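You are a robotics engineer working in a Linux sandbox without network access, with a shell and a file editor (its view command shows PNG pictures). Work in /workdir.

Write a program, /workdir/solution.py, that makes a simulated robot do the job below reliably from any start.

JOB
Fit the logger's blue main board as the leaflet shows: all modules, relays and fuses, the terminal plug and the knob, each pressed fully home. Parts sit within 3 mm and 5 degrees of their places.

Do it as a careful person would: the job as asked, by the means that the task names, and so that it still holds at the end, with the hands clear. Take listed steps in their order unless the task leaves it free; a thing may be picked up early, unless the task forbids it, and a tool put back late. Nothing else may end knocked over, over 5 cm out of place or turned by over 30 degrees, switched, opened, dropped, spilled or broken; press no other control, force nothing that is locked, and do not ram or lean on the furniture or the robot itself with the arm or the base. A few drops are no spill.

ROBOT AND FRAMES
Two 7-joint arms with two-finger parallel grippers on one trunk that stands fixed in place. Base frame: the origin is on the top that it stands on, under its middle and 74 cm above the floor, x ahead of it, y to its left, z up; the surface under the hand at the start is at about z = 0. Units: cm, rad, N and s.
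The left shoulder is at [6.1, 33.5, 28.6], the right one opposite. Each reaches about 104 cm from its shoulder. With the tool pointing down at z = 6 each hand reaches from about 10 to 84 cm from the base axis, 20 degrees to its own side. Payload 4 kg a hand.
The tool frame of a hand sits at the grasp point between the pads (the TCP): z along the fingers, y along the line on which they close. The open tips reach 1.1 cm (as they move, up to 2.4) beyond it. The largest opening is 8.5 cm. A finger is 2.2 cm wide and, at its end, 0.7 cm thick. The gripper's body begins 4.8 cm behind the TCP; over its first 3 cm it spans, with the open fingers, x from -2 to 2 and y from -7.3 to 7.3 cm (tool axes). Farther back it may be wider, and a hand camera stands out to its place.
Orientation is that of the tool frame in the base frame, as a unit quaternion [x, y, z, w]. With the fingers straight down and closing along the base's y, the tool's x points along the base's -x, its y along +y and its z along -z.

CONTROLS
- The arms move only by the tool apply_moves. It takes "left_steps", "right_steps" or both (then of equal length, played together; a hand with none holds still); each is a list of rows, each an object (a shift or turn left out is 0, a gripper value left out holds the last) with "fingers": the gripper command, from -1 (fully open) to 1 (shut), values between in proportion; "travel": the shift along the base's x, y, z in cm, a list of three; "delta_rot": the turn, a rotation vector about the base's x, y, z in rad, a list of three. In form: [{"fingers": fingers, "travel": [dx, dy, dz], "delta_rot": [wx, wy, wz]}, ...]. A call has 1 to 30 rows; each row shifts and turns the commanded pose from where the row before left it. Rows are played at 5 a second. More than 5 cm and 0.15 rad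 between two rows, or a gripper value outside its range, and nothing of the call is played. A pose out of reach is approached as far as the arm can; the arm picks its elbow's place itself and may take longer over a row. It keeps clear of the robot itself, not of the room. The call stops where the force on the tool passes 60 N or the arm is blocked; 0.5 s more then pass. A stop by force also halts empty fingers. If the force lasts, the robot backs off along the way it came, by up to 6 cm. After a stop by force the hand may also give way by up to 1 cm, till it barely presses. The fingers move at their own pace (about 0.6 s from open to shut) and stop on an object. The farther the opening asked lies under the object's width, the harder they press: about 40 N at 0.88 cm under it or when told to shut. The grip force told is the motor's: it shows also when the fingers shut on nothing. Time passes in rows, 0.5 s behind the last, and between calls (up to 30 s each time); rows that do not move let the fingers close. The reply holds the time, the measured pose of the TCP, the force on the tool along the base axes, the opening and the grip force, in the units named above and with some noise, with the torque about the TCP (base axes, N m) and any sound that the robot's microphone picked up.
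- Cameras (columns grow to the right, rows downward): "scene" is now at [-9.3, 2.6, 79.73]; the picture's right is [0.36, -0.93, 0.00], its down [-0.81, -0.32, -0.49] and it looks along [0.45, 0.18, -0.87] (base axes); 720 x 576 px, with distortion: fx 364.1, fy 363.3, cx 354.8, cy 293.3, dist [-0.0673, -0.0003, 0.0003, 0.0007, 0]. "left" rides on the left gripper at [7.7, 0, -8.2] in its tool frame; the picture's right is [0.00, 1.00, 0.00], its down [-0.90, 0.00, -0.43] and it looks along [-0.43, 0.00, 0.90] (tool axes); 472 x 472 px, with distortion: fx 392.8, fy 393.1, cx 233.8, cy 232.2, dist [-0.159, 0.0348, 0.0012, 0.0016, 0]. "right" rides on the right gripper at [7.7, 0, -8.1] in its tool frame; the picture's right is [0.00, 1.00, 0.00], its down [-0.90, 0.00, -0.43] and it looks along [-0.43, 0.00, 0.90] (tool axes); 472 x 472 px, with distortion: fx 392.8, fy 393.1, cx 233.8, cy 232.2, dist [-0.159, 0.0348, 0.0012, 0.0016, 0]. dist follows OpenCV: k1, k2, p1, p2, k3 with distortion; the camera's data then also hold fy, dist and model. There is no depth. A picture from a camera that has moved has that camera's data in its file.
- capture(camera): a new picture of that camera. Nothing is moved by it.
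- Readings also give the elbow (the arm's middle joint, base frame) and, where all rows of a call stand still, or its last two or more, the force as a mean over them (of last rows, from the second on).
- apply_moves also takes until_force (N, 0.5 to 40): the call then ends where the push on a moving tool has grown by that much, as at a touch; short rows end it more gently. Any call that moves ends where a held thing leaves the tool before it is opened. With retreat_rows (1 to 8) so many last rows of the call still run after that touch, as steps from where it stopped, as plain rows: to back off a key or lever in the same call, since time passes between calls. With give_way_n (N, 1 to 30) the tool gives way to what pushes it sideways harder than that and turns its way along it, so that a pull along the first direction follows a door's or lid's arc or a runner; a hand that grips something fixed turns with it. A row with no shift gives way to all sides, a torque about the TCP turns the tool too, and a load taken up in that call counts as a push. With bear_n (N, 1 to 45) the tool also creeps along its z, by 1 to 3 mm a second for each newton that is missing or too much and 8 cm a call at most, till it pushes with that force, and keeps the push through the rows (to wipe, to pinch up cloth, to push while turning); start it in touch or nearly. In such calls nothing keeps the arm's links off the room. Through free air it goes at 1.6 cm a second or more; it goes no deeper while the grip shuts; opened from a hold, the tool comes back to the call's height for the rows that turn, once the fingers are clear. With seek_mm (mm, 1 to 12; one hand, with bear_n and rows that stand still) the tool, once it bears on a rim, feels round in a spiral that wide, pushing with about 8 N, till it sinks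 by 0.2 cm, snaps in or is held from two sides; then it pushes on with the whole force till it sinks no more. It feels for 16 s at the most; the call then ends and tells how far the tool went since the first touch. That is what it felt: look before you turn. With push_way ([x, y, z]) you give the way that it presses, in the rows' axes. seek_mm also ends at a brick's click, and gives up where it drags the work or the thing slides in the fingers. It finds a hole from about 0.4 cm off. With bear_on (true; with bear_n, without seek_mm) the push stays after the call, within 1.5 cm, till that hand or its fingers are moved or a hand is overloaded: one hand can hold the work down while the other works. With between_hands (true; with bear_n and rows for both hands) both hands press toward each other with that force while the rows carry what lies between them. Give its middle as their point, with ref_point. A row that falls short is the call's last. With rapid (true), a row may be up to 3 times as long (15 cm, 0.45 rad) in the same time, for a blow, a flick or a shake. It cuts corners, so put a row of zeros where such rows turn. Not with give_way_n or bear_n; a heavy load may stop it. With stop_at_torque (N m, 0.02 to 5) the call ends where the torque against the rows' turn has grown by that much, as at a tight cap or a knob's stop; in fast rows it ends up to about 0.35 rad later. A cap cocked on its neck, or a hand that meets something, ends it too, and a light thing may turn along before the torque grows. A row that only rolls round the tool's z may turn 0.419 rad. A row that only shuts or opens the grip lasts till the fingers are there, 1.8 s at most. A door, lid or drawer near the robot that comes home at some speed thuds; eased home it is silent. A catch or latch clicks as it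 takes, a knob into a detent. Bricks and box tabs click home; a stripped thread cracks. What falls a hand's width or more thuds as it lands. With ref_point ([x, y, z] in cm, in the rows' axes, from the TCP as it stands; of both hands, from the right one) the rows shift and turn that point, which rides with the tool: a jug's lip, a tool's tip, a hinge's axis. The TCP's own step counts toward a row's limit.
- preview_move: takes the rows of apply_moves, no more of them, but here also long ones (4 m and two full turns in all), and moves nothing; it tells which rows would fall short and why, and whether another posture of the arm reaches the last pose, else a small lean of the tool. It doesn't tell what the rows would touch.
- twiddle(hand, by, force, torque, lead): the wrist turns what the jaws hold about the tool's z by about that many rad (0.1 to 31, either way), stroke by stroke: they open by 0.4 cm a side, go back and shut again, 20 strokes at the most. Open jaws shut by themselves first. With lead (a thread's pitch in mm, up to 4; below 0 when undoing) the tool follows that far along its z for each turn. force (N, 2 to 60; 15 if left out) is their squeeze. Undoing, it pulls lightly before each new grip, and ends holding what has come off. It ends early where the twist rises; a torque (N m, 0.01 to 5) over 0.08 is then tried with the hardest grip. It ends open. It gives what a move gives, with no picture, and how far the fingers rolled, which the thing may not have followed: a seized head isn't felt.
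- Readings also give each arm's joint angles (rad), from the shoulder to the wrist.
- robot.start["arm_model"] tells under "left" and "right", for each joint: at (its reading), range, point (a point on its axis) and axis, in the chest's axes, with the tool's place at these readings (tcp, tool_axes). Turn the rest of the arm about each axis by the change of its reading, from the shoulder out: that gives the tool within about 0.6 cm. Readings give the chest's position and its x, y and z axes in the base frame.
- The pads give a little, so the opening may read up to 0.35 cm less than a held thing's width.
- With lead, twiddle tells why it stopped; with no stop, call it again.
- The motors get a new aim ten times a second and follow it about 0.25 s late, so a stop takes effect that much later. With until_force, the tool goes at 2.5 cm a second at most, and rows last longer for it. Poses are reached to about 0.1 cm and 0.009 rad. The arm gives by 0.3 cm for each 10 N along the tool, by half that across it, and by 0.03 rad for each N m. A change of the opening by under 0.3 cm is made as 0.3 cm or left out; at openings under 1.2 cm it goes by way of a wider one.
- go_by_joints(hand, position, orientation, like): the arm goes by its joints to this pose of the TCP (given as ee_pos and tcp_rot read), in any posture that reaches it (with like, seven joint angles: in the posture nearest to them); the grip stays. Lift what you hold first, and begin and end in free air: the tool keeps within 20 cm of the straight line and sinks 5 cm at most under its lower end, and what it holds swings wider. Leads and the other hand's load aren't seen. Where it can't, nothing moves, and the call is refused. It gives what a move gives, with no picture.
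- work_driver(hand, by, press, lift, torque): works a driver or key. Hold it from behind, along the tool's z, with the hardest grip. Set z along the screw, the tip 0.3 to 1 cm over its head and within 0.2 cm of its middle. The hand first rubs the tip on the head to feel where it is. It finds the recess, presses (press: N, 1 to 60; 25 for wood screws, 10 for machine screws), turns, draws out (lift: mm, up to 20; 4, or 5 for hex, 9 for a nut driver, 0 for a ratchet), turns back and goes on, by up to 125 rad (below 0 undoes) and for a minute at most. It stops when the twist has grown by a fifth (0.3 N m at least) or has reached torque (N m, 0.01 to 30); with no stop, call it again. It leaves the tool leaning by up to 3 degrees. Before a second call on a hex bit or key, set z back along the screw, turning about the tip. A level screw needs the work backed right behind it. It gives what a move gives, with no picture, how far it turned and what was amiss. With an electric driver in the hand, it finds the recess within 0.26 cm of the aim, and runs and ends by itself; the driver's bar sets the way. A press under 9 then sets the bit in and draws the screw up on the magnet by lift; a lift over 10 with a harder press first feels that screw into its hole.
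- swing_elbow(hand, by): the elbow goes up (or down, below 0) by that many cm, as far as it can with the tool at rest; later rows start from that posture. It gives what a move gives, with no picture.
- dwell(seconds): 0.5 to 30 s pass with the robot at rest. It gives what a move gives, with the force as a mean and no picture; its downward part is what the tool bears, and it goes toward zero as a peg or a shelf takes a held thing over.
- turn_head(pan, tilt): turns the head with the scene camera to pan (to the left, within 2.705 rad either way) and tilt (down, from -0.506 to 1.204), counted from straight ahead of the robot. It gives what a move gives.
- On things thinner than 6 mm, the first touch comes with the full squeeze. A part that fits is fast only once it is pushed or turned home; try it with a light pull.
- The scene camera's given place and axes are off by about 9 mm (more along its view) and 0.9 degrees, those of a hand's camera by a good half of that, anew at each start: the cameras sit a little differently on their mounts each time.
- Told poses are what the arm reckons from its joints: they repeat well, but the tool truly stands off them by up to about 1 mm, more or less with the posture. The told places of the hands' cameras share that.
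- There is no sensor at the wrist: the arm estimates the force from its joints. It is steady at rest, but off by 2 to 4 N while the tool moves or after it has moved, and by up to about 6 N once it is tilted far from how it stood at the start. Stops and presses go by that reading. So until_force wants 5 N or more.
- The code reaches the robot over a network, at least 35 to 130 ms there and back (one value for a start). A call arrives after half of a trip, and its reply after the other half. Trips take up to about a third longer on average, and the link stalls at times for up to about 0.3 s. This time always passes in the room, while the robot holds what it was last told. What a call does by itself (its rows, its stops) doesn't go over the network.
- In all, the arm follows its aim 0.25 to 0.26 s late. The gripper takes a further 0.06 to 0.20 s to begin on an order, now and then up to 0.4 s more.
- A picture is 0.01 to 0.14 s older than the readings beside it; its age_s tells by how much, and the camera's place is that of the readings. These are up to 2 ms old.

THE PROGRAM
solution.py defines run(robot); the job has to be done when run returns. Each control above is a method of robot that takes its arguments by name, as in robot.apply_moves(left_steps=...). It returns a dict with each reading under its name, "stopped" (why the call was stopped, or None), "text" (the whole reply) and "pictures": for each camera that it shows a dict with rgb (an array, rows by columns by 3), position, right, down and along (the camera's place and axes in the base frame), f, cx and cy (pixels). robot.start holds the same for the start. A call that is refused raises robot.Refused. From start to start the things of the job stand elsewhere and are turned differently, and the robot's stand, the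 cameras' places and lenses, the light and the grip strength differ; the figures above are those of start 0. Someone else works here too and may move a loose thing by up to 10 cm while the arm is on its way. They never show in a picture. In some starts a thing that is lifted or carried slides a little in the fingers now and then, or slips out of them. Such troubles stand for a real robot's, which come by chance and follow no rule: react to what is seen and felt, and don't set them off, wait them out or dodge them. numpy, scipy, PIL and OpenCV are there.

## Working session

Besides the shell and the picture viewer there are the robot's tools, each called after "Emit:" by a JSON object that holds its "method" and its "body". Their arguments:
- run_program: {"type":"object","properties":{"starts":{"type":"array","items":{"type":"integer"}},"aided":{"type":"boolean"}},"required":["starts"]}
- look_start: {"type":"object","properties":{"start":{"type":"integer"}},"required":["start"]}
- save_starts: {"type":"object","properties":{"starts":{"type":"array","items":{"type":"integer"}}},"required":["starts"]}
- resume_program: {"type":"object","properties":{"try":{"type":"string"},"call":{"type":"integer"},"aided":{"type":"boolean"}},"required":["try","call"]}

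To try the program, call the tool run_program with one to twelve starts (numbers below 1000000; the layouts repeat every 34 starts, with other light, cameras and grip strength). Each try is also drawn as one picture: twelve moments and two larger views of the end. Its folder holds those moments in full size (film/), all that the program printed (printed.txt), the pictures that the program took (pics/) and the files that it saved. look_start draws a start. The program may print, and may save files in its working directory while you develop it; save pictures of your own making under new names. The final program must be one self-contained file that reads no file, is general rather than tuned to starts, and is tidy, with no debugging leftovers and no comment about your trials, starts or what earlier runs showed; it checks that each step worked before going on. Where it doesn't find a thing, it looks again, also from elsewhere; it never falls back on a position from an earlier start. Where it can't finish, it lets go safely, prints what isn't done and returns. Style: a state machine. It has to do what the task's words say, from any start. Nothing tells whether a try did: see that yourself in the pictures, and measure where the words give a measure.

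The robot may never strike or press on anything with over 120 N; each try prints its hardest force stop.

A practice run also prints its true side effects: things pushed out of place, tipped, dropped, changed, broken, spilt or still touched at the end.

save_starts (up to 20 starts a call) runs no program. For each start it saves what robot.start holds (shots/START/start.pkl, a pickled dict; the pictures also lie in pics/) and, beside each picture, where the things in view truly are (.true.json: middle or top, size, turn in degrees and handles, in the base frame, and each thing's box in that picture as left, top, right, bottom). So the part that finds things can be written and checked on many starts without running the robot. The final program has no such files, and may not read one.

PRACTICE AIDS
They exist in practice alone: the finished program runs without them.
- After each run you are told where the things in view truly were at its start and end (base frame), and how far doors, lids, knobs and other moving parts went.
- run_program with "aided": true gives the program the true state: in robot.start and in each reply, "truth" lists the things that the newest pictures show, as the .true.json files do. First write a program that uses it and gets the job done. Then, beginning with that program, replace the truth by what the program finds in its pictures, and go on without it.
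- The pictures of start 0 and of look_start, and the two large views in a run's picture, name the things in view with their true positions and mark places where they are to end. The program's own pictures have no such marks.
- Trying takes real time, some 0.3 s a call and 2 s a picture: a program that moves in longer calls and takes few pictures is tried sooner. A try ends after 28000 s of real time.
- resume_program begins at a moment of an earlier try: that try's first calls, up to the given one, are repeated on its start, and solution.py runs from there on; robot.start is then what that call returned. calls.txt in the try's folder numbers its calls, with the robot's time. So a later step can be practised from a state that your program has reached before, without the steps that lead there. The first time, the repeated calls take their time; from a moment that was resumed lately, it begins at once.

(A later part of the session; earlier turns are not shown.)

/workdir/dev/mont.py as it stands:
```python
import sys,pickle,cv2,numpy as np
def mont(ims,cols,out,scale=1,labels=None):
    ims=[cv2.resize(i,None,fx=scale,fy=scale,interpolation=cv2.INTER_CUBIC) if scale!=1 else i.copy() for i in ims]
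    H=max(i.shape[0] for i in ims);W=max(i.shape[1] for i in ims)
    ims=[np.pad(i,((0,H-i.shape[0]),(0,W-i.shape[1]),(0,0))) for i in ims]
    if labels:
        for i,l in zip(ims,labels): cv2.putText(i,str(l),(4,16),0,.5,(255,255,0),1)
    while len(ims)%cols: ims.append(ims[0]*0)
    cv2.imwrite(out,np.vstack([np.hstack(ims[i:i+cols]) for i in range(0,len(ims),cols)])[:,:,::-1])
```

```bash
cd /workdir; cat src/35_search.py
```

```text
# ---------------------------------------------------------------------------- finding things by colour and shape

CODE_LOW, CODE_STEP, CODE_SHAPE = np.array([-1.7, -1.9, 2.0]), np.array([0.045, 0.045, 0.125]), (84, 80, 32)
TELLING = 3.0
BOX_RIM = np.array([p for p in itertools.product((-1, -0.5, 0, 0.5, 1), repeat=3) if np.sum(np.abs(p) == 1) >= 2])


def colour_codes(rgb):
    """Cells of a table over two hues and the brightness."""
    red, green, blue = np.moveaxis(np.maximum(rgb, 0) + 8, -1, 0)
    place = np.log(np.stack([red / green, blue / green, (red + green + blue) / 3], -1))
    cells = np.rint((place - CODE_LOW) / CODE_STEP).astype(int)
    return np.ravel_multi_index(tuple(np.moveaxis(cells, -1, 0)), CODE_SHAPE, mode="clip")


@lru_cache(None)
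def misfit_table(paint):
    """How badly each colour suits a paint that may lie in shade, catch light from the mat or shine."""
    if PAINTS[paint] == "mat":
        looks = [(0.5, 1.5, [0], [0], 0.0), (0.25, 2.0, [0, 6], [0, 0.5], 0.7), (0.04, 0.25, [0], [0, 0.5, 1], 2.0)]
    else:
        brightest = 2.3 if PAINTS[paint] == "steel" else 1.35
        looks = [(0.3, brightest, [0, 5, 10], [0, 0.5], 0.0), (0.1, 2.3, [0, 10, 20, 35], [0, 0.5, 1], 1.5)]
    if PAINTS[paint] in GLOSSY_PAINTS:
        looks.append((0.7, 1.35, [40, 50, 60, 75, 90, 110, 140], [0], 2.0))
    mirrored = PALETTE[PAINTS.index("board")] if PAINTS[paint] == "mirror" else PALETTE[paint]
    colours = np.unique(np.linspace(PALETTE[paint], mirrored, 20), axis=0)
    table = np.full(CODE_SHAPE, 6.0, np.float32)
    for darkest, brightest, hazes, tints, rarity in looks:
        free = np.ones(CODE_SHAPE, bool)
        shades = np.geomspace(darkest, brightest, 60)[:, None, None] * colours
        for haze, tint in itertools.product(hazes, tints):
            free.flat[colour_codes(shades * (1 - tint * np.array([0.16, 0, 0.18])) + haze)] = False
        table = np.minimum(table, 0.5 * distance_transform_edt(free, 0.5) ** 2 + rarity)
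    return table.astype(np.float32).ravel()


def paint_boxes(image, picture, boxes, values):
    """Draws boxes in their order."""
    rims = boxes.middle[:, None] + (BOX_RIM * boxes.half[:, None]) @ boxes.axes.transpose(0, 2, 1)
    for pixels, value in zip(picture.project(rims), np.broadcast_to(values, len(boxes))):
        pixels = pixels[pixels[:, 0] > -999]
        if len(pixels) > 2:
            cv2.fillConvexPoly(image, cv2.convexHull(np.rint(pixels * 8).astype(np.int32)), int(value), shift=3)


def paint_balls(image, picture, balls, value):
    for ball in balls:
        way = ball[:3] - picture.eye
        if np.linalg.norm(way) > 1.05 * ball[3] and unit(way) @ picture.pose[:3, 2] > 0.2:
            ring = np.array([level(angle) for angle in np.arange(12) * np.pi / 6]) @ lifting(unit(way))
            pixels = picture.project(ball[:3] + ring * ball[3] * 1.1)
            cv2.fillConvexPoly(image, cv2.convexHull(np.rint(pixels[pixels[:, 0] > -999]).astype(np.int32)), value)


def lookup(picture, image, points):
    """An image's values where points show in the picture, and 0 for points outside it."""
    pixels = np.rint(picture.project(points)).astype(int)
    column, row = np.moveaxis(np.clip(pixels, 0, picture.size - 1), -1, 0)
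    return image[row, column] * picture.inside(pixels)


def widened(mask, pixels):
    return cv2.dilate(mask.astype(np.uint8), np.ones((2 * int(pixels) + 1,) * 2, np.uint8)) > 0


class Evidence:
    """Pixel by pixel, how much better a paint explains a picture than the mat and the known things do."""

    def __init__(self, picture, seen, known=()):
        self.picture, self.seen, self.codes, self.maps = picture, seen, colour_codes(picture.smooth), {}
        labels = np.zeros(seen.shape, np.uint8)
        if known:
            boxes = Boxes.join(thing.kind.model.boxes.moved(thing.place) for thing in known)
            paints = np.concatenate([thing.kind.model.paints for thing in known])
            order = np.argsort(boxes.corners()[:, :, 2].max(1), kind="stable")
            paint_boxes(labels, picture, boxes[order], paints[order])
        self.backdrop = np.full(seen.shape, 6.0, np.float32)
        for paint in np.unique(labels):
            there = widened(labels == paint, 2 + 0.15 * picture.scale(picture.on_plane(picture.centre)[0]))
            self.backdrop[there] = np.minimum(self.backdrop[there], misfit_table(paint)[self.codes[there]])
        self.strange = np.clip(self.backdrop - 2.5, 0, TELLING) * seen

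    def of(self, paint):
        if paint not in self.maps:
            self.maps[paint] = np.clip(self.backdrop - misfit_table(paint)[self.codes], -TELLING, TELLING) * self.seen
        return self.maps[paint]

    def of_any(self, paints):
        return np.max([self.of(paint) for paint in paints], axis=0).clip(0)

    def seeds(self, kind, height, count, least=0.5):
        """Where the colours of a kind gather: points at a height."""
        picture = self.picture
        blur = 0.3 * kind.model.radius * picture.scale(picture.on_plane(picture.centre, height)[0])
        heat = cv2.GaussianBlur(self.of_any(kind.telling), (0, 0), max(blur, 1.0))
        for _ in range(count):
            _, top, _, pixel = cv2.minMaxLoc(heat)
            if top < least:
                return
            cv2.circle(heat, pixel, int(3.5 * blur) + 2, 0, -1)
            yield picture.on_plane(np.array(pixel, float), height)[0]

    def judge(self, kind, place):
        """The evidence that a thing at this place explains (cm2), and how well it fills its outline and no more."""
        model, picture = kind.model, self.picture
        middle = carry(place, model.middle)
        scale = picture.scale(middle)
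        reach = 1.3 * (model.radius + 0.7) * scale
        step = max(1, int(reach / 45))
        steps = np.arange(-reach, reach, step)
        pixels = np.rint(picture.project(middle) + np.stack(np.meshgrid(steps, steps), -1)).astype(int)
        paints = model.hits(place, picture.eye, picture.rays(pixels))[0].reshape(pixels.shape[:2])
        at = tuple(np.moveaxis(np.clip(pixels, 0, picture.size - 1)[..., ::-1], -1, 0))
        inside, seen = paints >= 0, picture.inside(pixels) & self.seen[at]
        if not (inside & seen).any():
            return Verdict(0.0, -1.0, 0.0)
        gain = sum(self.of(paint)[at][seen & (paints == paint)].sum() for paint in model.palette)
        ring = widened(inside, 0.6 * scale / step + 2) & ~widened(inside, 0.15 * scale / step + 1)
        spill = np.where(seen, self.strange[at], 0.5)[ring].mean()
        return Verdict(gain * (step / scale) ** 2, (gain / (inside & seen).sum() - 2 * spill) / TELLING,
                       seen[inside].mean())


@dataclass
class Verdict:
    gain: float
    quality: float
    in_view: float


class Patch:
    """The evidence round a point on a coarse grid, against which a model is tried in many rotations."""

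    def __init__(self, evidence, model, point, cells, slack):
        self.picture, self.model, self.point = evidence.picture, model, point
        self.step = max(1.0, model.radius * self.picture.scale(point) / cells)
        self.centre, self.paints = self.picture.project(point), model.palette
        self.rays = self.picture.rays(self.grid(int(1.25 * cells)))
        self.shifts = self.grid(slack).reshape(-1, 2)
        area, side = self.grid(int(1.25 * cells) + slack).astype(np.float32), 2 * int(1.25 * cells) + 1
        maps = np.stack([cv2.remap(cv2.blur(evidence.of(paint), (int(self.step / 2) * 2 + 1,) * 2), area, None,
                                   cv2.INTER_LINEAR) for paint in self.paints], -1)
        self.windows = sliding_window_view(maps, (side, side), (0, 1)).reshape(len(self.shifts), -1)

    def grid(self, count):
        steps = np.arange(-count, count + 1) * self.step
        return self.centre + np.stack(np.meshgrid(steps, steps), -1)

    def match(self, rotations):
        """For each rotation the best score and the ray on which the model's middle then lies."""
        places = [self.model.placed(rotation, self.point) for rotation in rotations]
        stencils = [(self.model.hits(place, self.picture.eye, self.rays)[0] == self.paints[:, None]).ravel()
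                    for place in places]
        scores = np.array(stencils, np.float32) @ self.windows.T * (self.step / self.picture.scale(self.point)) ** 2
        return scores.max(1), unit(self.picture.rays(self.shifts[scores.argmax(1)]))


def crossing(eyes, rays):
    """The point nearest to several lines of sight."""
    across = np.eye(3) - rays[:, :, None] * rays[:, None]
    return np.linalg.solve(across.sum(0), np.einsum("nij,nj->i", across, eyes))


def guesses(views, kind, ups, point, count):
    """Likely poses near a point: lying on the table if there is one view, anywhere if there are more."""
    model, eyes = kind.model, np.array([view.picture.eye for view in views])

    def best(patches, rotations):
        scores, rays = zip(*(patch.match(rotations) for patch in patches))
        scores, rays = np.sum(scores, 0), np.array(rays)
        for index in np.argsort(-scores):
            if len(views) > 1:
                yield model.placed(rotations[index], crossing(eyes, rays[:, index]))
            else:
                height, ray = carry(model.laid(rotations[index], 0, 0), model.middle)[2], rays[0, index]
                yield model.laid(rotations[index], *(eyes[0] + ray * (height - eyes[0, 2]) / ray[2])[:2])

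    rotations = [turn(EZ * yaw) @ lifting(up) for up in ups for yaw in np.arange(20) * np.pi / 10]
    chosen = []
    for place in best([Patch(view, model, point, 11, 9) for view in views], rotations):
        if all(np.sum((place @ twin * other)[:3, :3]) < 2.7 for other in chosen for twin in kind.twins):
            chosen.append(place)
        if len(chosen) == count:
            break
    axes = np.eye(3) if len(views) > 1 else [EZ]
    for place in chosen:
        for angle in (0.13, 0.08, 0.04) if len(views) > 1 else (0.11, 0.04):
            patches = [Patch(view, model, carry(place, model.middle), 18, 4) for view in views]
            place = next(best(patches, [turn(np.dot(signs, axes) * angle) @ place[:3, :3]
                                        for signs in itertools.product((0, -1, 1), repeat=len(axes))]))
        yield place


ON_TABLE = looseness(np.eye(4), (0.5, 0.5, 0.01), (0.001, 0.001, 0.2))
ANYWHERE = looseness(np.eye(4), (0.4, 0.4, 0.4), (0.2, 0.2, 0.2))
ALL_SIDES = np.array([level(2.4 * k) * np.sqrt(1 - z * z) + z * EZ for k, z in enumerate(np.linspace(-0.98, 0.98, 50))])


@dataclass
class Sighting:
    kind: Kind
    fit: Fit
    gain: float
    quality: float

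    @property
    def place(self):
        return self.fit.place

    @property
    def merit(self):
        return self.gain * (0.5 + self.fit.support) + 0.05 * self.fit.surplus(0.4)

    @property
    def score(self):
        """How well colours and edges agree with the model, up to 1."""
        return min((self.quality + self.fit.support) / 2, self.quality + 0.25)


def examine(views, kind, place, prior, reach=0.25, backdrop="mat"):
    """Fits a kind of thing near a place and judges the outcome."""
    pictures = [view.picture for view in views]
    widest = max(3.0, reach * pictures[0].scale(place[:3, 3]))
    fit = fit_pose(pictures, kind.model, place, prior, (widest, 0.6 * widest + 0.8, 2.5, 2), backdrop)
    verdicts = [view.judge(kind, fit.place) for view in views]
    if kind.model.solid.moved(fit.place).bottom() < -0.7 and kind is not BOARD_KIND:
        return Sighting(kind, fit, 0.0, -1.0)
    whole = max(verdict.in_view for verdict in verdicts) > 0.6
    quality = np.average([verdict.quality for verdict in verdicts], weights=[v.in_view + 1e-6 for v in verdicts])
    return Sighting(kind, fit, sum(verdict.gain for verdict in verdicts), quality if whole else -1.0)


def search(views, kind, point, prior, reach=0.25):
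    """The best sighting of a kind near a point, resting on the table (one view) or in any pose (more views)."""
    ups, count = (kind.sides, 4) if len(views) == 1 else ([*kind.sides, *ALL_SIDES], 6)
    found = [examine(views, kind, place, prior, reach) for place in guesses(views, kind, ups, point, count)]
    return max(found, key=lambda seen: seen.merit)


def fit_gripped(picture, model, tool, place):
    """Fits a part that the pads have just closed on; returns its pose and the model as this picture shows it."""
    prior = looseness(tool, (0.03, 0.1, 0.03), (0.02, 0.003, 0.02))
    prior[2, 2] += 0.02 ** -2
    fit = fit_pose([picture], model, place, prior, (7, 5, 3, 2), None)
    return fit, model.as_seen(measure_edges(picture, model, fit.place, 3, None))


def fit_held(picture, model, tool, place):
    """Follows a part between the pads: where it was, unless the picture agrees clearly better with a slide."""
    def fit(start, spread, swing, reaches):
        prior = looseness(tool, (spread, 0.1, spread), (0.01, swing, 0.01))
        return fit_pose([picture], model, start, prior, reaches, None)

    near = fit(place, 0.015, 0.003, (5, 3, 2))
    if near.support > 0.85 or len(model.points) < 40:
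        return near
    middle = carry(place, model.middle)
    across = np.cross(unit(middle - picture.eye), tool[:3, 1])
    starts = [nudge(np.r_[across * shift, tool[:3, 1] * swing], middle) @ place
              for shift in np.linspace(-0.8, 0.8, 9) for swing in (-0.15, 0, 0.15)]
    rough = sorted((fit(start, 0.2, 0.05, (5, 3)) for start in starts), key=lambda found: -found.count)
    far = max((fit(found.place, 0.2, 0.05, (3, 2, 2)) for found in rough[:4]), key=lambda found: found.count)
    return far if far.support > max(near.support + 0.15, 0.55) and far.count > near.count else near


def fit_watched(pictures, model, own_model, tool, place, before):
    """Fits a part between the pads in the hand's own picture, which leaves its distance open, and one from the side.

    It counts as turned from how it lay before only so far as the pictures agree clearly better with that.
    """
    def fit(start, swing):
        prior = looseness(tool, (0.2, 0.1, 0.2), (0.01, swing, 0.01))
        return fit_pose(pictures, model, start, prior, (5, 3, 2, 2), None, own_model)

    def merit(found):
        return found.surplus(0.6) - 8 * np.linalg.norm(difference(found.place, place, middle) * (1, 1, 1, 4, 4, 4))

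    middle = carry(place, model.middle)
    along = unit(middle - pictures[0].eye)
    starts = [nudge(np.r_[along * shift, tool[:3, 1] * swing], middle) @ place
              for shift in (0, -0.3, 0.3, -0.6, 0.6) for swing in (0, -0.17, 0.17)]
    steady, turned = fit(before, 0.003), max((fit(start, 0.07) for start in starts), key=merit)
    share = np.clip((turned.support - steady.support) / 0.15, 0, 1)
    return replace(turned if share else steady,
                   place=nudge(share * difference(turned.place, steady.place, middle), middle) @ steady.place)


def differing(model, places, eye, cells=48):
    """Points round a model, the area that each stands for, and the paints seen there for each of its places."""
    middle = carry(places[0], model.middle)
    steps = np.linspace(-model.radius, model.radius, cells)
    points = middle + np.stack(np.meshgrid(steps, steps, [0]), -1).reshape(-1, 3) @ lifting(unit(eye - middle))
    return points, (steps[1] - steps[0]) ** 2, [model.hits(place, eye, points - eye)[0] for place in places]


def telling_apart(kind, place, eye):
    """How different a thing and its double look from a point."""
    _, area, (own, other) = differing(kind.model, (place, place @ kind.double), eye)
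    return area * np.linalg.norm(PALETTE[own.clip(0)] - PALETTE[other.clip(0)], axis=1).clip(0, 120).sum() / 120


def preference(view, kind, place):
    """How much better a view's colours suit a place than its double, where the two differ (cm2)."""
    picture = view.picture
    points, area, paints = differing(kind.model, (place, place @ kind.double), picture.eye, 120)
    telling = (paints[0] != paints[1]) & lookup(picture, view.seen, points) & picture.shows(points)
    codes, backdrop = (lookup(picture, image, points[telling]) for image in (view.codes, view.backdrop))
    misfits = [np.array([misfit_table(paint)[code] if paint >= 0 else behind
                         for paint, code, behind in zip(shown[telling], codes, backdrop)]) for shown in paints]
    return area * np.clip(misfits[1] - misfits[0], -TELLING, TELLING).sum()


def solder_preference(view, kind, place):
    """The same for the upright display, from the lengths of its two rows of solder dots."""
    picture, (spacing, long, short), total = view.picture, KEYS["display"], 0.0
    along = np.arange(-3.3, 3.3, 0.04)
    zones = [np.abs(along) < short / 2 - 0.1, np.abs(np.abs(along) - (long + short) / 4) < (long - short) / 4 - 0.12,
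             np.abs(along) > long / 2 + 0.25]
    for side in (1, -1):
        points = carry(place, [[(x, side * spacing + y, CARD_TOP + 0.03) for x in along] for y in (0, -0.07, 0.07)])
        free = kind.model.boxes.moved(place).entry(picture.eye, points[0] - picture.eye).min(1) > 1
        if (free & picture.shows(points[0])).mean() > 0.95:
            red = picture.sample(picture.project(points))[..., 0].max(0)
            dotted, doubtful, bare = (red[zone].mean() for zone in zones)
            total += side * np.clip(doubtful - (dotted + bare) / 2, -abs(dotted - bare), abs(dotted - bare)) / 6
    return total


def lead_over_double(views, kind, place, double):
    """How much better the views suit a fitted place than its double, which is fitted too; 1 is a clear lead."""
    judge = solder_preference if kind is KINDS["display"] and place[2, 2] > 0.8 else preference
    return sum(judge(view, kind, place) - judge(view, kind, double) for view in views) / 2
```

```bash
cd /workdir && cat src/30_vision.py src/15_model.py; sed -n 272,294p src/50_world.py
```

```text
# ---------------------------------------------------------------------------- pictures and edge fitting

class Picture:
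    """A picture with its camera; blind (boxes) and limbs (balls) hide what lies behind them."""

    def __init__(self, data, mount=np.eye(4), gain=None, blind=Boxes(), limbs=()):
        axes = Rotation.from_matrix(np.array([data["right"], data["down"], data["along"]]).T).as_matrix()
        self.told = pose(axes, data["position"])
        self.pose = self.told @ mount
        self.focal = np.array([data["f"], data.get("fy", data["f"])])
        self.centre = np.array([data["cx"], data["cy"]])
        self.lens = np.array(data.get("dist", np.zeros(5)), float)
        self.blind, self.limbs = blind, limbs
        rgb = np.asarray(data["rgb"], np.float32)
        self.size = np.array(rgb.shape[1::-1])
        self.gain = self.balance(rgb, gain)
        self.rgb = rgb * self.gain
        self.smooth = cv2.GaussianBlur(self.rgb, (0, 0), 0.6)

    @staticmethod
    def balance(rgb, before):
        """Gains that give the mat its standard colour."""
        small = cv2.resize(rgb, None, fx=0.25, fy=0.25, interpolation=cv2.INTER_AREA).reshape(-1, 3) + 1
        green_red, green_blue = small[:, 1] / small[:, 0], small[:, 1] / small[:, 2]
        mat = (green_red > 1.15) & (green_red < 2.0) & (green_blue > 1.1) & (green_blue < 2.0) & (small[:, 1] > 35)
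        if before is not None and mat.mean() < 0.12:
            return before
        return PALETTE[0] / np.median(small[mat] if mat.any() else small, axis=0)

    def behind(self, *boxes):
        """The same picture with more of it hidden."""
        other = copy.copy(self)
        other.blind = Boxes.join([self.blind, *boxes])
        return other

    @property
    def eye(self):
        return self.pose[:3, 3]

    def project(self, points):
        local = (points - self.eye) @ self.pose[:3, :3]
        x, y = np.moveaxis(local[..., :2] / np.maximum(local[..., 2:], 0.5), -1, 0).clip(-1.5, 1.5)
        k1, k2, p1, p2, k3 = self.lens
        r = x * x + y * y
        radial = 1 + r * (k1 + r * (k2 + r * k3))
        bent = np.stack([x * radial + 2 * p1 * x * y + p2 * (r + 2 * x * x),
                         y * radial + 2 * p2 * x * y + p1 * (r + 2 * y * y)], -1)
        return np.where(local[..., 2:] > 0.5, bent * self.focal + self.centre, -1e3)

    def rays(self, pixels):
        bent = ((np.reshape(pixels, (-1, 1, 2)) - self.centre) / self.focal).astype(np.float64)
        if not len(bent):
            return np.empty((0, 3))
        flat = cv2.undistortPointsIter(bent, np.eye(3), self.lens, None, None, (cv2.TERM_CRITERIA_COUNT, 12, 0))
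        return np.c_[flat[:, 0], np.ones(len(flat))] @ self.pose[:3, :3].T

    def on_plane(self, pixels, height=0.0):
        rays = self.rays(pixels)
        return self.eye + rays * ((height - self.eye[2]) / np.minimum(rays[:, 2:], -1e-3))

    def inside(self, pixels, border=0):
        return ((pixels >= border) & (pixels <= self.size - 1 - border)).all(-1)

    def scale(self, point):
        """Pixels per cm at a point."""
        return self.focal[0] / np.linalg.norm(point - self.eye)

    def shows(self, points, border=4):
        points = np.reshape(points, (-1, 3))
        hidden = self.blind.entry(self.eye, points - self.eye).min(1, initial=np.inf) < 1
        return self.inside(self.project(points), border) & ~hidden

    def sample(self, pixels, image=None):
        """Values at a two-dimensional array of pixel places."""
        return cv2.remap(self.smooth if image is None else image, pixels.astype(np.float32), None,
                         cv2.INTER_CUBIC, borderMode=cv2.BORDER_REPLICATE)

    def turned_like(self, other):
        """The smoothed picture as it would be with the camera turned like that of another picture."""
        pixels = np.stack(np.meshgrid(*map(np.arange, other.size)), -1)
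        return self.sample(self.project(self.eye + other.rays(pixels)).reshape(pixels.shape))


def shaded(paints, normals):
    """The colours of faces under light from above; paint -1 stands for the mat, first lit and then in shade."""
    colours = PALETTE[paints] * (0.5 + 0.5 * normals[:, 2:].clip(-0.3, 1))
    return np.array([np.where(paints[:, None] < 0, PALETTE[0] * light, colours) for light in (1.0, 0.55)])


@dataclass
class Edges:
    """Edge points of a model, and how far across each the picture shows its edge."""
    points: np.ndarray
    slope: np.ndarray
    offset: np.ndarray
    weight: np.ndarray
    index: np.ndarray


def measure_edges(picture, model, place, reach, backdrop="mat"):
    """Looks for the model's visible edges within reach (pixels) of where its place puts them."""
    points, body = carry(place, model.points), model.boxes.grown(-0.003).moved(place)
    index = np.nonzero(picture.shows(points, reach + 3))[0]
    index = index[body.entry(picture.eye, points[index] - picture.eye).min(1) > 1]
    points = points[index]
    pixels = picture.project(points)
    jacobian = (picture.project(points[:, None] + 0.01 * np.eye(3)) - pixels[:, None]) / 0.01
    along = np.einsum("ni,nij->nj", model.ways[index] @ place[:3, :3].T, jacobian)
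    keep = np.linalg.norm(along, axis=1) > 0.3 * picture.scale(carry(place, model.middle))
    along = unit(along)
    across = along[:, ::-1] * (1, -1)

    (paint_a, normal_a), (paint_b, normal_b) = (model.hits(place, picture.eye, picture.rays(pixels + side * across))
                                                for side in (-1.0, 1.0))
    expected = shaded(paint_b, normal_b) - shaded(paint_a, normal_a)
    outline = (paint_a < 0) != (paint_b < 0)
    contrast = np.linalg.norm(expected[0], axis=1) > 30
    keep &= contrast | outline | ((paint_a >= 0) & ((normal_a * normal_b).sum(1) < 0.6))
    if not keep.any():
        return Edges(np.empty((0, 3)), np.empty((0, 3)), np.empty(0), np.empty(0), index[keep])
    known = (contrast & ~(outline & (backdrop is None)))[keep]
    pixels = pixels + model.shifts[index, None] * across
    pixels, along, across, expected = pixels[keep], along[keep], across[keep], unit(expected[:, keep])

    steps = np.arange(-reach - 1, reach + 1.01, 0.5)
    line = pixels[:, None] + steps[:, None] * across[:, None]
    profile = sum(picture.sample(line + shift * along[:, None]) for shift in (-1.0, 0.0, 1.0)) / 3
    change = profile[:, 2:] - profile[:, :-2]
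    size = np.linalg.norm(change, axis=2)
    agreement = np.einsum("nsc,knc->kns", change, expected).max(0) / np.maximum(size, 1e-3)
    liking = np.where(known[:, None], np.clip(0.45 + agreement, 0.05, 1), 0.8)
    merit = np.minimum(size, 12 + 0.15 * size) * liking * np.exp(-(steps[1:-1] / reach) ** 2)
    peaks = (size[:, 1:-1] >= size[:, :-2]) & (size[:, 1:-1] > size[:, 2:])
    best = np.where(peaks, merit[:, 1:-1], 0).argmax(1) + 1
    rows = np.arange(len(best))
    before, top, after = (size[rows, best + k] for k in (-1, 0, 1))
    offset = steps[best + 1] + 0.25 * (after - before) / np.maximum(2 * top - before - after, 1e-3)
    weight = peaks[rows, best - 1] * np.clip((top - 2.5) / 8, 0, 1) * liking[rows, best]
    weight *= np.where(contrast[keep] | outline[keep], 1, 0.4)
    slope = np.einsum("nij,nj->ni", jacobian[keep], across)
    return Edges(points[keep], slope, np.where(weight > 0, offset, 0), weight, index[keep])


@dataclass
class Fit:
    """A fitted pose; support is the share of the looked-for edge points that lie on an edge."""
    place: np.ndarray
    information: np.ndarray
    support: float
    count: int

    def surplus(self, support):
        """How many more points lie on an edge than would at that support."""
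        return self.count * (1 - support / max(self.support, 0.01))


def looseness(frame, shifts, turns):
    """The information matrix of a pose known to within these shifts and turns along a frame's axes."""
    axes = np.kron(np.eye(2), frame[:3, :3])
    return axes @ np.diag(np.r_[shifts, turns] ** -2.0) @ axes.T


def fit_pose(pictures, model, place, prior, reaches=(5, 3, 2, 2), backdrop="mat", first_model=None):
    """Moves a model onto its edges in the pictures, of which the first may have its own; prior holds it back."""
    anchor, models = place, [first_model or model] + [model] * (len(pictures) - 1)
    for reach in reaches:
        middle = carry(place, model.middle)
        found = [measure_edges(*view, place, reach, backdrop) for view in zip(pictures, models)]
        points, slope, offset, weight = (np.concatenate([getattr(edges, name) for edges in found])
                                         for name in ("points", "slope", "offset", "weight"))
        rows = np.c_[slope, np.cross(points - middle, slope)]
        strayed, step = difference(place, anchor, middle), np.zeros(6)
        for width in reach * np.array([1.0, 0.6, 0.35, 0.25, 0.25]):
            trust = weight / (1 + ((offset - rows @ step) / width) ** 2) ** 2
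            information = rows.T @ (rows * trust[:, None])
            step = np.linalg.solve(information + prior, rows.T @ (offset * trust) - prior @ strayed)
        place = nudge(step, middle) @ place
    on_edge = (np.abs(offset - rows @ step) < 0.8) & (weight > 0.1)
    return Fit(place, information, on_edge.sum() / max(len(on_edge), 1), int(on_edge.sum()))


def calibrate(pictures, fits, board, board_prior):
    """The mount of a camera and the pose of the board that agree best with its fits in the pictures."""
    mount, anchor = np.eye(4), board
    mount_prior = looseness(np.eye(4), (0.8, 0.8, 1.5), (0.015, 0.015, 0.015))
    arm_noise = np.diag(np.r_[0.05, 0.05, 0.05, 0.002, 0.002, 0.002] ** 2)
    middle = carry(board, BOARD.middle)
    for _ in range(3):
        normal = np.block([[mount_prior, np.zeros((6, 6))], [np.zeros((6, 6)), board_prior]])
        pull = normal @ np.r_[difference(np.eye(4), mount), difference(anchor, board, middle)]
        for picture, fit in zip(pictures, fits):
            camera = picture.told @ mount
            rows = np.c_[np.kron(np.eye(2), camera[:3, :3]), -np.eye(6)]
            rows[:3, 3:6] = np.cross(camera[:3, :3].T, middle - camera[:3, 3]).T
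            weight = np.linalg.inv(np.linalg.inv(fit.information + np.eye(6)) + arm_noise)
            normal += rows.T @ weight @ rows
            pull += rows.T @ weight @ difference(board, camera @ inverse(picture.pose) @ fit.place, middle)
        step = np.linalg.solve(normal, pull)
        mount, board = mount @ nudge(step[:6]), nudge(step[6:], middle) @ board
    return mount, board
# ---------------------------------------------------------------------------- box models

# Colours as they show in a picture that is balanced on the table's mat.
COLOURS = {
    "mat": (100, 140, 100), "black": (42, 43, 43), "hole": (6, 7, 7), "steel": (132, 134, 129),
    "white": (195, 193, 178), "board": (18, 42, 86), "laminate": (26, 68, 36), "pine": (25, 52, 33),
    "screen": (62, 87, 163), "red": (178, 52, 44), "wine": (95, 24, 18), "violet": (62, 32, 78),
    "orange": (205, 104, 30), "green": (55, 130, 66), "blue": (45, 95, 180), "navy": (20, 34, 58),
    "grey": (111, 114, 108), "solder": (100, 105, 98), "mirror": (130, 188, 134),
}
PAINTS = list(COLOURS)
DULL_PAINTS = ("black", "hole", "mirror", "solder", "navy")
GLOSSY_PAINTS = ("red", "orange", "green", "blue")
PALETTE = np.array(list(COLOURS.values()), np.float32)
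MIRROR, STEEL = PAINTS.index("mirror"), PAINTS.index("steel")


def block(paint, x, y, length, depth, low, high):
    return paint, Boxes([(x, y, (low + high) / 2)], [np.eye(3)], [(length / 2, depth / 2, (high - low) / 2)])


def drum(paint, x, y, diameter, low, high, count=4):
    """An upright cylinder, as the union of slats turned about its axis."""
    half_angle = np.pi / 2 / count
    radius = diameter / 2 / np.sqrt(np.sinc(1 / count))
    half = (radius * np.cos(half_angle), radius * np.sin(half_angle), (high - low) / 2)
    return paint, Boxes([(x, y, (low + high) / 2)] * count,
                        [turn(EZ * 2 * half_angle * k) for k in range(count)], [half] * count)


class Model:
    """A rigid thing made of painted boxes, with points along its edges: at a spacing, but no more than most."""

    def __init__(self, pieces, spacing=0.12, most=100):
        self.pieces = pieces
        self.boxes = Boxes.join(boxes for _, boxes in pieces)
        self.paints = np.concatenate([[PAINTS.index(paint)] * len(boxes) for paint, boxes in pieces])
        self.palette = np.unique([*self.paints, *[STEEL] * (MIRROR in self.paints)])
        corners = self.boxes.corners().reshape(-1, 3)
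        self.low, self.high = corners.min(0), corners.max(0)
        self.middle, self.radius = (self.low + self.high) / 2, np.linalg.norm(self.high - self.low) / 2
        self.hull = Boxes([self.middle], [np.eye(3)], [(self.high - self.low) / 2])
        self.solid = self.boxes[self.boxes.half.min(1) > 0.02]
        self.weight = np.average(self.boxes.middle, axis=0, weights=self.boxes.half.prod(1))
        points, ways, slats = [], [], [len(boxes) > 1 for _, boxes in pieces for _ in range(len(boxes))]
        for middle, axes, half, slat in zip(self.boxes.middle, self.boxes.axes, self.boxes.half, slats):
            for axis in np.nonzero(half * (not slat, 1, 1) > 0.09)[0]:
                count = np.clip(int(2 * half[axis] / spacing) - 1, 1, most)
                for corner in CORNERS[CORNERS[:, axis] > 0]:
                    local = np.tile(corner, (count, 1))
                    local[:, axis] = np.linspace(-1, 1, count + 2)[1:-1]
                    points.append(middle + (local * half) @ axes.T)
                    ways += [axes[:, axis]] * count
        points = np.vstack(points)
        exposed = self.boxes.distance(points).min(1) > -0.004
        self.points, self.ways, self.shifts = points[exposed], np.array(ways)[exposed], np.zeros(exposed.sum())

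    def as_seen(self, edges):
        """The model with only those edge points that a picture showed, and with how far off each one showed."""
        seen, clear = copy.copy(self), (edges.weight > 0.15) & (np.abs(edges.offset) < 2.2)
        index = edges.index[clear]
        seen.points, seen.ways, seen.shifts = self.points[index], self.ways[index], edges.offset[clear]
        return seen

    def hits(self, place, eye, rays):
        """The paint that each ray meets (-1 for none) and the normal there; a mirror that shows the sky is steel."""
        boxes, rows = self.boxes.moved(place), np.arange(len(rays))
        entry = boxes.entry(eye, rays)
        index = entry.argmin(1)
        hit = np.isfinite(entry[rows, index])
        spots = eye + rays * np.where(hit, entry[rows, index], 0)[:, None] - boxes.middle[index]
        local = np.einsum("ni,nij->nj", spots, boxes.axes[index])
        face = (np.abs(local) - boxes.half[index]).argmax(1)
        normals = boxes.axes[index, :, face] * np.sign(local[rows, face])[:, None]
        paints = np.where(hit, self.paints[index], -1)
        skyward = rays[:, 2] > 2 * normals[:, 2] * np.einsum("ni,ni->n", rays, normals)
        return np.where((paints == MIRROR) & skyward, STEEL, paints), normals

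    def placed(self, rotation, middle):
        return pose(rotation, middle - rotation @ self.middle)

    def laid(self, rotation, x, y, height=0.0):
        """The pose with its middle over a point and its lowest corner at a height."""
        place = self.placed(rotation, np.array([x, y, 0.0]))
        return raised(place, height - self.boxes.moved(place).bottom())

    def resting_sides(self):
        """The directions that can point up when the thing lies still on a table."""
        planes = ConvexHull(self.boxes.corners().reshape(-1, 3)).equations
        normals, depths = planes[:, :3], -planes[:, 3] - planes[:, :3] @ self.weight
        slant = normals @ normals.T
        others = slant < np.cos(0.02)
        steady = ~(others & (depths[:, None] * (slant + 0.07 * np.sqrt(np.abs(1 - slant ** 2))) > depths)).any(1)
        return -normals[steady][np.argsort(depths[steady])]
        prior = looseness(seat, (0.02, 0.02, 0.5), (0.03, 0.03, 0.02))
        found = [examine([view], kind, raised(seat, share * kind.lead), prior, backdrop=None) for share in (0, 0.5, 1)]
        best = max(found, key=lambda sighting: sighting.fit.support)
        there = best.fit.support > 0.5 and best.fit.count > 25 and best.gain > -0.8 * kind.model.radius ** 2
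        return (best.place - seat)[2, 3] if there else None

    def measure(self, part, pictures, starts):
        """Fits a part freely in several pictures; returns the sighting, and its lead over the part's double."""
        kind, views = part.kind, [self.evidence(picture, part) for picture in pictures]
        sighting = max((examine(views, kind, start, ANYWHERE) for start in starts), key=lambda sighting: sighting.merit)
        if sighting.score < 0.7:
            points = [min(view.seeds(kind, part.middle[2], 3), key=lambda point: np.linalg.norm(point - part.middle),
                          default=part.middle) for view in views]
            eyes = np.array([picture.eye for picture in pictures])
            other = search(views, kind, crossing(eyes, unit(points - eyes)), ANYWHERE)
            sighting = max(sighting, other, key=lambda sighting: sighting.merit)
        if kind.double is None:
            return sighting, np.inf
        double = examine(views, kind, sighting.place @ kind.double, ANYWHERE)
        lead = lead_over_double(views, kind, sighting.place, double.place)
        for sign, found in ((1, sighting), (-1, double)):
            lead += sign * part.lead * (np.linalg.norm(difference(found.place, part.place)[3:]) < 0.6)
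        return (sighting, lead) if lead > 0 else (double, -lead)
```

```bash
cd /workdir && grep -v "^\[overlook\|^   leaflet\|sight_board\|^Setback\|^\[recover" runs/042_start48/log.txt | cut -c1-170 | awk '/step 7/{f=1} f' | head -70; cat dev/replay.py dev/pics.py
```

```text
[find] step 7 #2511 pic 2511 t 5317 real 1944 (robot 1610)
[inspect] step 7 #2514 pic 2514 t 5324 real 1948 (robot 1613)
   measure blue fuse (24.16 -9.18 2.16 y29.7 t52.3) g0.3 q-0.04 s0.28 n74 sc0.12 lead inf TRUE d[0.49 2.47 0.14] y90 t117 pic 2521
  !! SETBACK in inspect step 7 #2521: it can't be made out
   changes [[24.3, -6.4, 2.7]] pic 2524
[find] step 7 #2524 pic 2524 t 5347 real 1962 (robot 1623)
   + plug (20.80 -49.22 1.20 y-67.7 t90.0) TRUE d[-0.    0.04 -0.  ] y95 t90 pic 2529
[inspect] step 7 #2579 pic 2579 t 5455 real 2015 (robot 1668)
   measure blue fuse (22.69 -23.98 -3.03 y162.4 t84.0) g0.0 q-1.00 s0.17 n62 sc-0.75 lead inf TRUE d[ -0.57 -13.59  -5.53] y90 t117 pic 2586
  !! SETBACK in inspect step 7 #2586: it can't be made out
   changes [[22.2, -5.6, 2.7], [24.3, -6.4, 2.7]] pic 2590
[find] step 7 #2590 pic 2590 t 5478 real 2027 (robot 1676)
[inspect] step 7 #2708 pic 2708 t 5725 real 2125 (robot 1759)
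   measure blue fuse (31.49 -11.39 0.07 y1.8 t10.7) g-1.8 q-0.39 s0.40 n105 sc-0.14 lead inf TRUE d[ 8.42 -0.26 -1.59] y90 t117 pic 2716
  !! SETBACK in inspect step 7 #2716: it can't be made out
   changes [[22.2, -5.6, 2.7], [24.3, -6.4, 2.7]] pic 2721
[find] step 7 #2721 pic 2721 t 5757 real 2138 (robot 1768)
[inspect] step 7 #2861 pic 2861 t 6055 real 2251 (robot 1862)
   measure blue fuse (23.89 -10.65 1.81 y-92.6 t39.4) g0.5 q-0.09 s0.33 n77 sc0.12 lead inf TRUE d[ 0.43  0.26 -0.06] y90 t117 pic 2867
  !! SETBACK in inspect step 7 #2867: it can't be made out
   changes [[22.2, -5.6, 2.7], [24.3, -6.4, 2.7]] pic 2872
[find] step 7 #2872 pic 2872 t 6080 real 2265 (robot 1872)
[inspect] step 7 #2936 pic 2936 t 6216 real 2323 (robot 1921)
   measure blue fuse (35.60 -19.98 -15.02 y157.6 t94.6) g0.0 q-1.00 s0.24 n84 sc-0.75 lead inf TRUE d[ 12.37  -9.6  -17.7 ] y90 t117 pic 2945
  !! SETBACK in inspect step 7 #2945: it can't be made out
   changes [[22.2, -5.6, 2.7], [24.3, -6.4, 2.7]] pic 2950
[find] step 7 #2950 pic 2950 t 6252 real 2340 (robot 1934)
[inspect] step 7 #3074 pic 3074 t 6517 real 2454 (robot 2031)
   measure blue fuse (29.34 -9.86 1.87 y-103.2 t81.7) g0.0 q-0.16 s0.32 n71 sc0.08 lead inf TRUE d[ 6.3   2.37 -0.6 ] y90 t117 pic 3080
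  !! SETBACK in inspect step 7 #3080: it can't be made out
   changes [[22.2, -5.6, 2.7], [24.3, -6.4, 2.7]] pic 3085
[find] step 7 #3085 pic 3085 t 6542 real 2467 (robot 2040)
[inspect] step 7 #3214 pic 3214 t 6805 real 2588 (robot 2142)
   measure blue fuse (13.37 -16.60 -12.35 y77.5 t121.6) g0.0 q-1.00 s0.34 n125 sc-0.75 lead inf TRUE d[ -8.82  -5.25 -15.44] y90 t117 pic 3222
  !! SETBACK in inspect step 7 #3222: it can't be made out
   changes [[22.2, -5.6, 2.7], [24.3, -6.4, 2.7]] pic 3227
[find] step 7 #3227 pic 3227 t 6836 real 2603 (robot 2152)
[inspect] step 7 #3420 pic 3420 t 7249 real 2756 (robot 2278)
   measure blue fuse (26.51 -18.06 -4.73 y5.3 t33.8) g0.0 q-1.00 s0.28 n83 sc-0.75 lead inf TRUE d[ 3.39 -6.25 -6.55] y90 t117 pic 3429
  !! SETBACK in inspect step 7 #3429: it can't be made out
   changes [[22.2, -5.6, 2.7], [24.3, -6.4, 2.7]] pic 3433
[find] step 7 #3433 pic 3433 t 7281 real 2771 (robot 2288)
[inspect] step 7 #3514 pic 3514 t 7441 real 2830 (robot 2337)
   measure blue fuse (21.81 -13.39 -0.02 y0.7 t4.6) g0.3 q-0.17 s0.37 n102 sc0.08 lead inf TRUE d[-1.23 -2.15 -1.68] y90 t117 pic 3522
  !! SETBACK in inspect step 7 #3522: it can't be made out
   changes [[22.2, -5.6, 2.7], [24.3, -6.4, 2.7]] pic 3526
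[find] step 7 #3526 pic 3526 t 7469 real 2842 (robot 2345)
[inspect] step 7 #3587 pic 3587 t 7595 real 2894 (robot 2389)
   measure blue fuse (16.35 -13.75 -14.61 y102.1 t36.2) g0.0 q-1.00 s0.57 n162 sc-0.75 lead inf TRUE d[ -6.34  -1.98 -16.44] y90 t117 pic 3594
  !! SETBACK in inspect step 7 #3594: it can't be made out
   changes [[22.2, -5.6, 2.7], [24.3, -6.4, 2.7]] pic 3599
[find] step 7 #3599 pic 3599 t 7622 real 2906 (robot 2397)
[inspect] step 7 #3645 pic 3645 t 7718 real 2946 (robot 2429)
   measure blue fuse (7.73 -58.65 -0.75 y0.3 t40.1) g0.0 q-1.00 s0.00 n0 sc-0.75 lead inf TRUE d[-15.86 -47.18  -2.62] y90 t117 pic 3656
  !! SETBACK in inspect step 7 #3656: it can't be made out
   changes [[22.2, -5.6, 2.7], [24.3, -6.4, 2.7]] pic 3660
[find] step 7 #3660 pic 3660 t 7758 real 2962 (robot 2441)
[inspect] step 7 #3703 pic 3703 t 7848 real 2999 (robot 2474)
   measure blue fuse (22.55 -14.00 -1.52 y68.6 t37.1) g0.0 q-1.00 s0.32 n99 sc-0.75 lead inf TRUE d[ 0.07 -2.47 -3.37] y90 t117 pic 3707
  !! SETBACK in inspect step 7 #3707: it can't be made out
   changes [[22.2, -5.6, 2.7], [24.3, -6.4, 2.7]] pic 3711
[find] step 7 #3711 pic 3711 t 7863 real 3009 (robot 2480)
[inspect] step 7 #3867 pic 3867 t 8183 real 3153 (robot 2602)
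   measure blue fuse (24.52 -19.86 -4.37 y-7.3 t72.3) g0.0 q-1.00 s0.38 n131 sc-0.75 lead inf TRUE d[ 1.59 -9.46 -6.68] y90 t117 pic 3877
  !! SETBACK in inspect step 7 #3877: it can't be made out
   changes [[22.2, -5.6, 2.7], [24.3, -6.4, 2.7]] pic 3882
[find] step 7 #3882 pic 3882 t 8223 real 3174 (robot 2616)
[inspect] step 7 #3950 pic 3950 t 8368 real 3235 (robot 2668)
   measure blue fuse (26.01 -17.51 3.50 y-23.7 t68.7) g5.0 q-0.43 s0.34 n105 sc-0.18 lead inf TRUE d[ 2.9  -7.09  1.24] y90 t117 pic 3956
  !! SETBACK in inspect step 7 #3956: it can't be made out
"""replay.py RUN CALL [STATE]: runs the Job from a checkpoint on the recorded replies"""
import sys,glob;sys.path.insert(0,'/workdir/dev')
from devrun import *
import devrun
from mont import mont
def folder(n): return glob.glob('/workdir/runs/%03d_*'%int(n) if '_' not in str(n) else '/workdir/runs/%03d_start%s'%(int(n.split('_')[0]),n.split('_')[1]))[0]
def readlog(n):
    f=open(folder(n)+'/log.pkl','rb');out=[]
    while True:
        try: out.append(pickle.load(f))
        except EOFError: return out
class Diverged(BaseException): pass
class Fake:
    class Refused(Exception): pass
    def __init__(s,log,n,stop=1e9): s.log=log;s.n=n;s.start=log[0][2];s.stop=stop
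    def __getattr__(s,name):
        def f(**kw):
            s.n+=1
            if s.n>=len(s.log) or s.n>s.stop or s.log[s.n][0]!=name: raise Diverged(s.n,name)
            if isinstance(s.log[s.n][2],str): raise s.Refused(s.log[s.n][2])
            return s.log[s.n][2]
        return f
def job_at(run,call,state=None,stop=1e9,log=None):
    cks=checkpoints(folder(run));n,name,pics,b=[c for c in cks if c[0]<=call and state in(None,c[1])][-1]
    r=Rec(Fake(log or readlog(run),n-cks[0][0],stop-cks[0][0]),False);r.n=n;r.pics=pics;job=loadck(b,r);J[0]=job
    for k,v in World().__dict__.items(): job.world.__dict__.setdefault(k,v)
    return job,name
PICS=[]
after(Rig,'picture',lambda r,*a:PICS.append(r))
def play(run,call,stop=1e9,state=None,log=None):
    job,name=job_at(run,call,state,stop,log)
    if name!='survey': job.survey=getattr(job,name)
    try: job.run()
    except Diverged as e: print('diverged',e)
    return job
if os.path.exists('/workdir/viz/a.png'): os.remove('/workdir/viz/a.png')
def pic_at(job,log,call,first=0):
    """the Picture of a logged capture, and the rig set to that moment"""
    k=call-first;job.rig.reply=next(o for n,kw,o in log[k::-1] if isinstance(o,dict) and 'left_width' in o);job.rig.robot.r.n=k-1
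    return job.rig.picture(log[k][1]['camera'])
def draw(pic,items=(),S=1,crop=None):
    im=cv2.resize(np.clip(pic.rgb,0,255).astype(np.uint8),None,fx=S,fy=S,interpolation=cv2.INTER_CUBIC)
    for m,P,col in items:
        pts=carry(P,m.points);v=(m.boxes.moved(P).grown(-.003).entry(pic.eye,pts-pic.eye).min(1)>1)&pic.shows(pts)
        for p in pic.project(pts[v]): cv2.circle(im,tuple(np.round(((p+.5)*S-.5)*8).astype(int)),4,col,-1,8,3)
    if crop is not None:
        c=(pic.project(np.asarray(crop[0],float))*S).astype(int);h=int(crop[1]*pic.scale(crop[0])*S);im=np.pad(im,((h,h),(h,h),(0,0)));c=np.clip(c,0,pic.size*S);im=im[c[1]:c[1]+2*h,c[0]:c[0]+2*h]
    return im
if __name__=='__main__': play(sys.argv[1],int(sys.argv[2]),int(sys.argv[3]) if len(sys.argv)>3 else 1e9)
"""pics.py RUN "range(a,b)" [scale cols]: montage of the pictures of these call numbers"""
import sys,glob,cv2,pickle,os;sys.path.insert(0,'/workdir/dev')
from mont import mont
import numpy as np
n=sys.argv[1];d=glob.glob('/workdir/runs/%03d_*'%int(n) if '_' not in str(n) else '/workdir/runs/%03d_start%s'%(int(n.split('_')[0]),n.split('_')[1]))[0];sel=eval(sys.argv[2]);f=open(d+'/log.pkl','rb');n=pickle.load(open(d+'/ck.pkl','rb'))[0];ims=[];lab=[]
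while n<=max(sel):
    try: name,kw,o=pickle.load(f)
    except EOFError: break
    if name=='capture' and n in sel: ims.append(np.clip(o['pictures'][kw['camera']]['rgb']*1.15,0,255).astype(np.uint8));lab.append('%d %s'%(n,kw['camera']))
    n+=1
mont(ims,min(len(ims),int(sys.argv[4]) if len(sys.argv)>4 else 4),'/workdir/viz/a.png',float(sys.argv[3]) if len(sys.argv)>3 else .7,lab)
```

```bash
cd /workdir && python3 dev/pics.py 42_48 "list(range(2510,2522))+list(range(2861,2868))+list(range(1483,1499))" 0.8 4; ls -la runs/042_start48/log.pkl; df -h . | tail -1
```

```text
-rw-r--r-- 1 agent agent 1068862525 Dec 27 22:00 runs/042_start48/log.pkl
/dev/vda        252G   25G   57G  31% /
```

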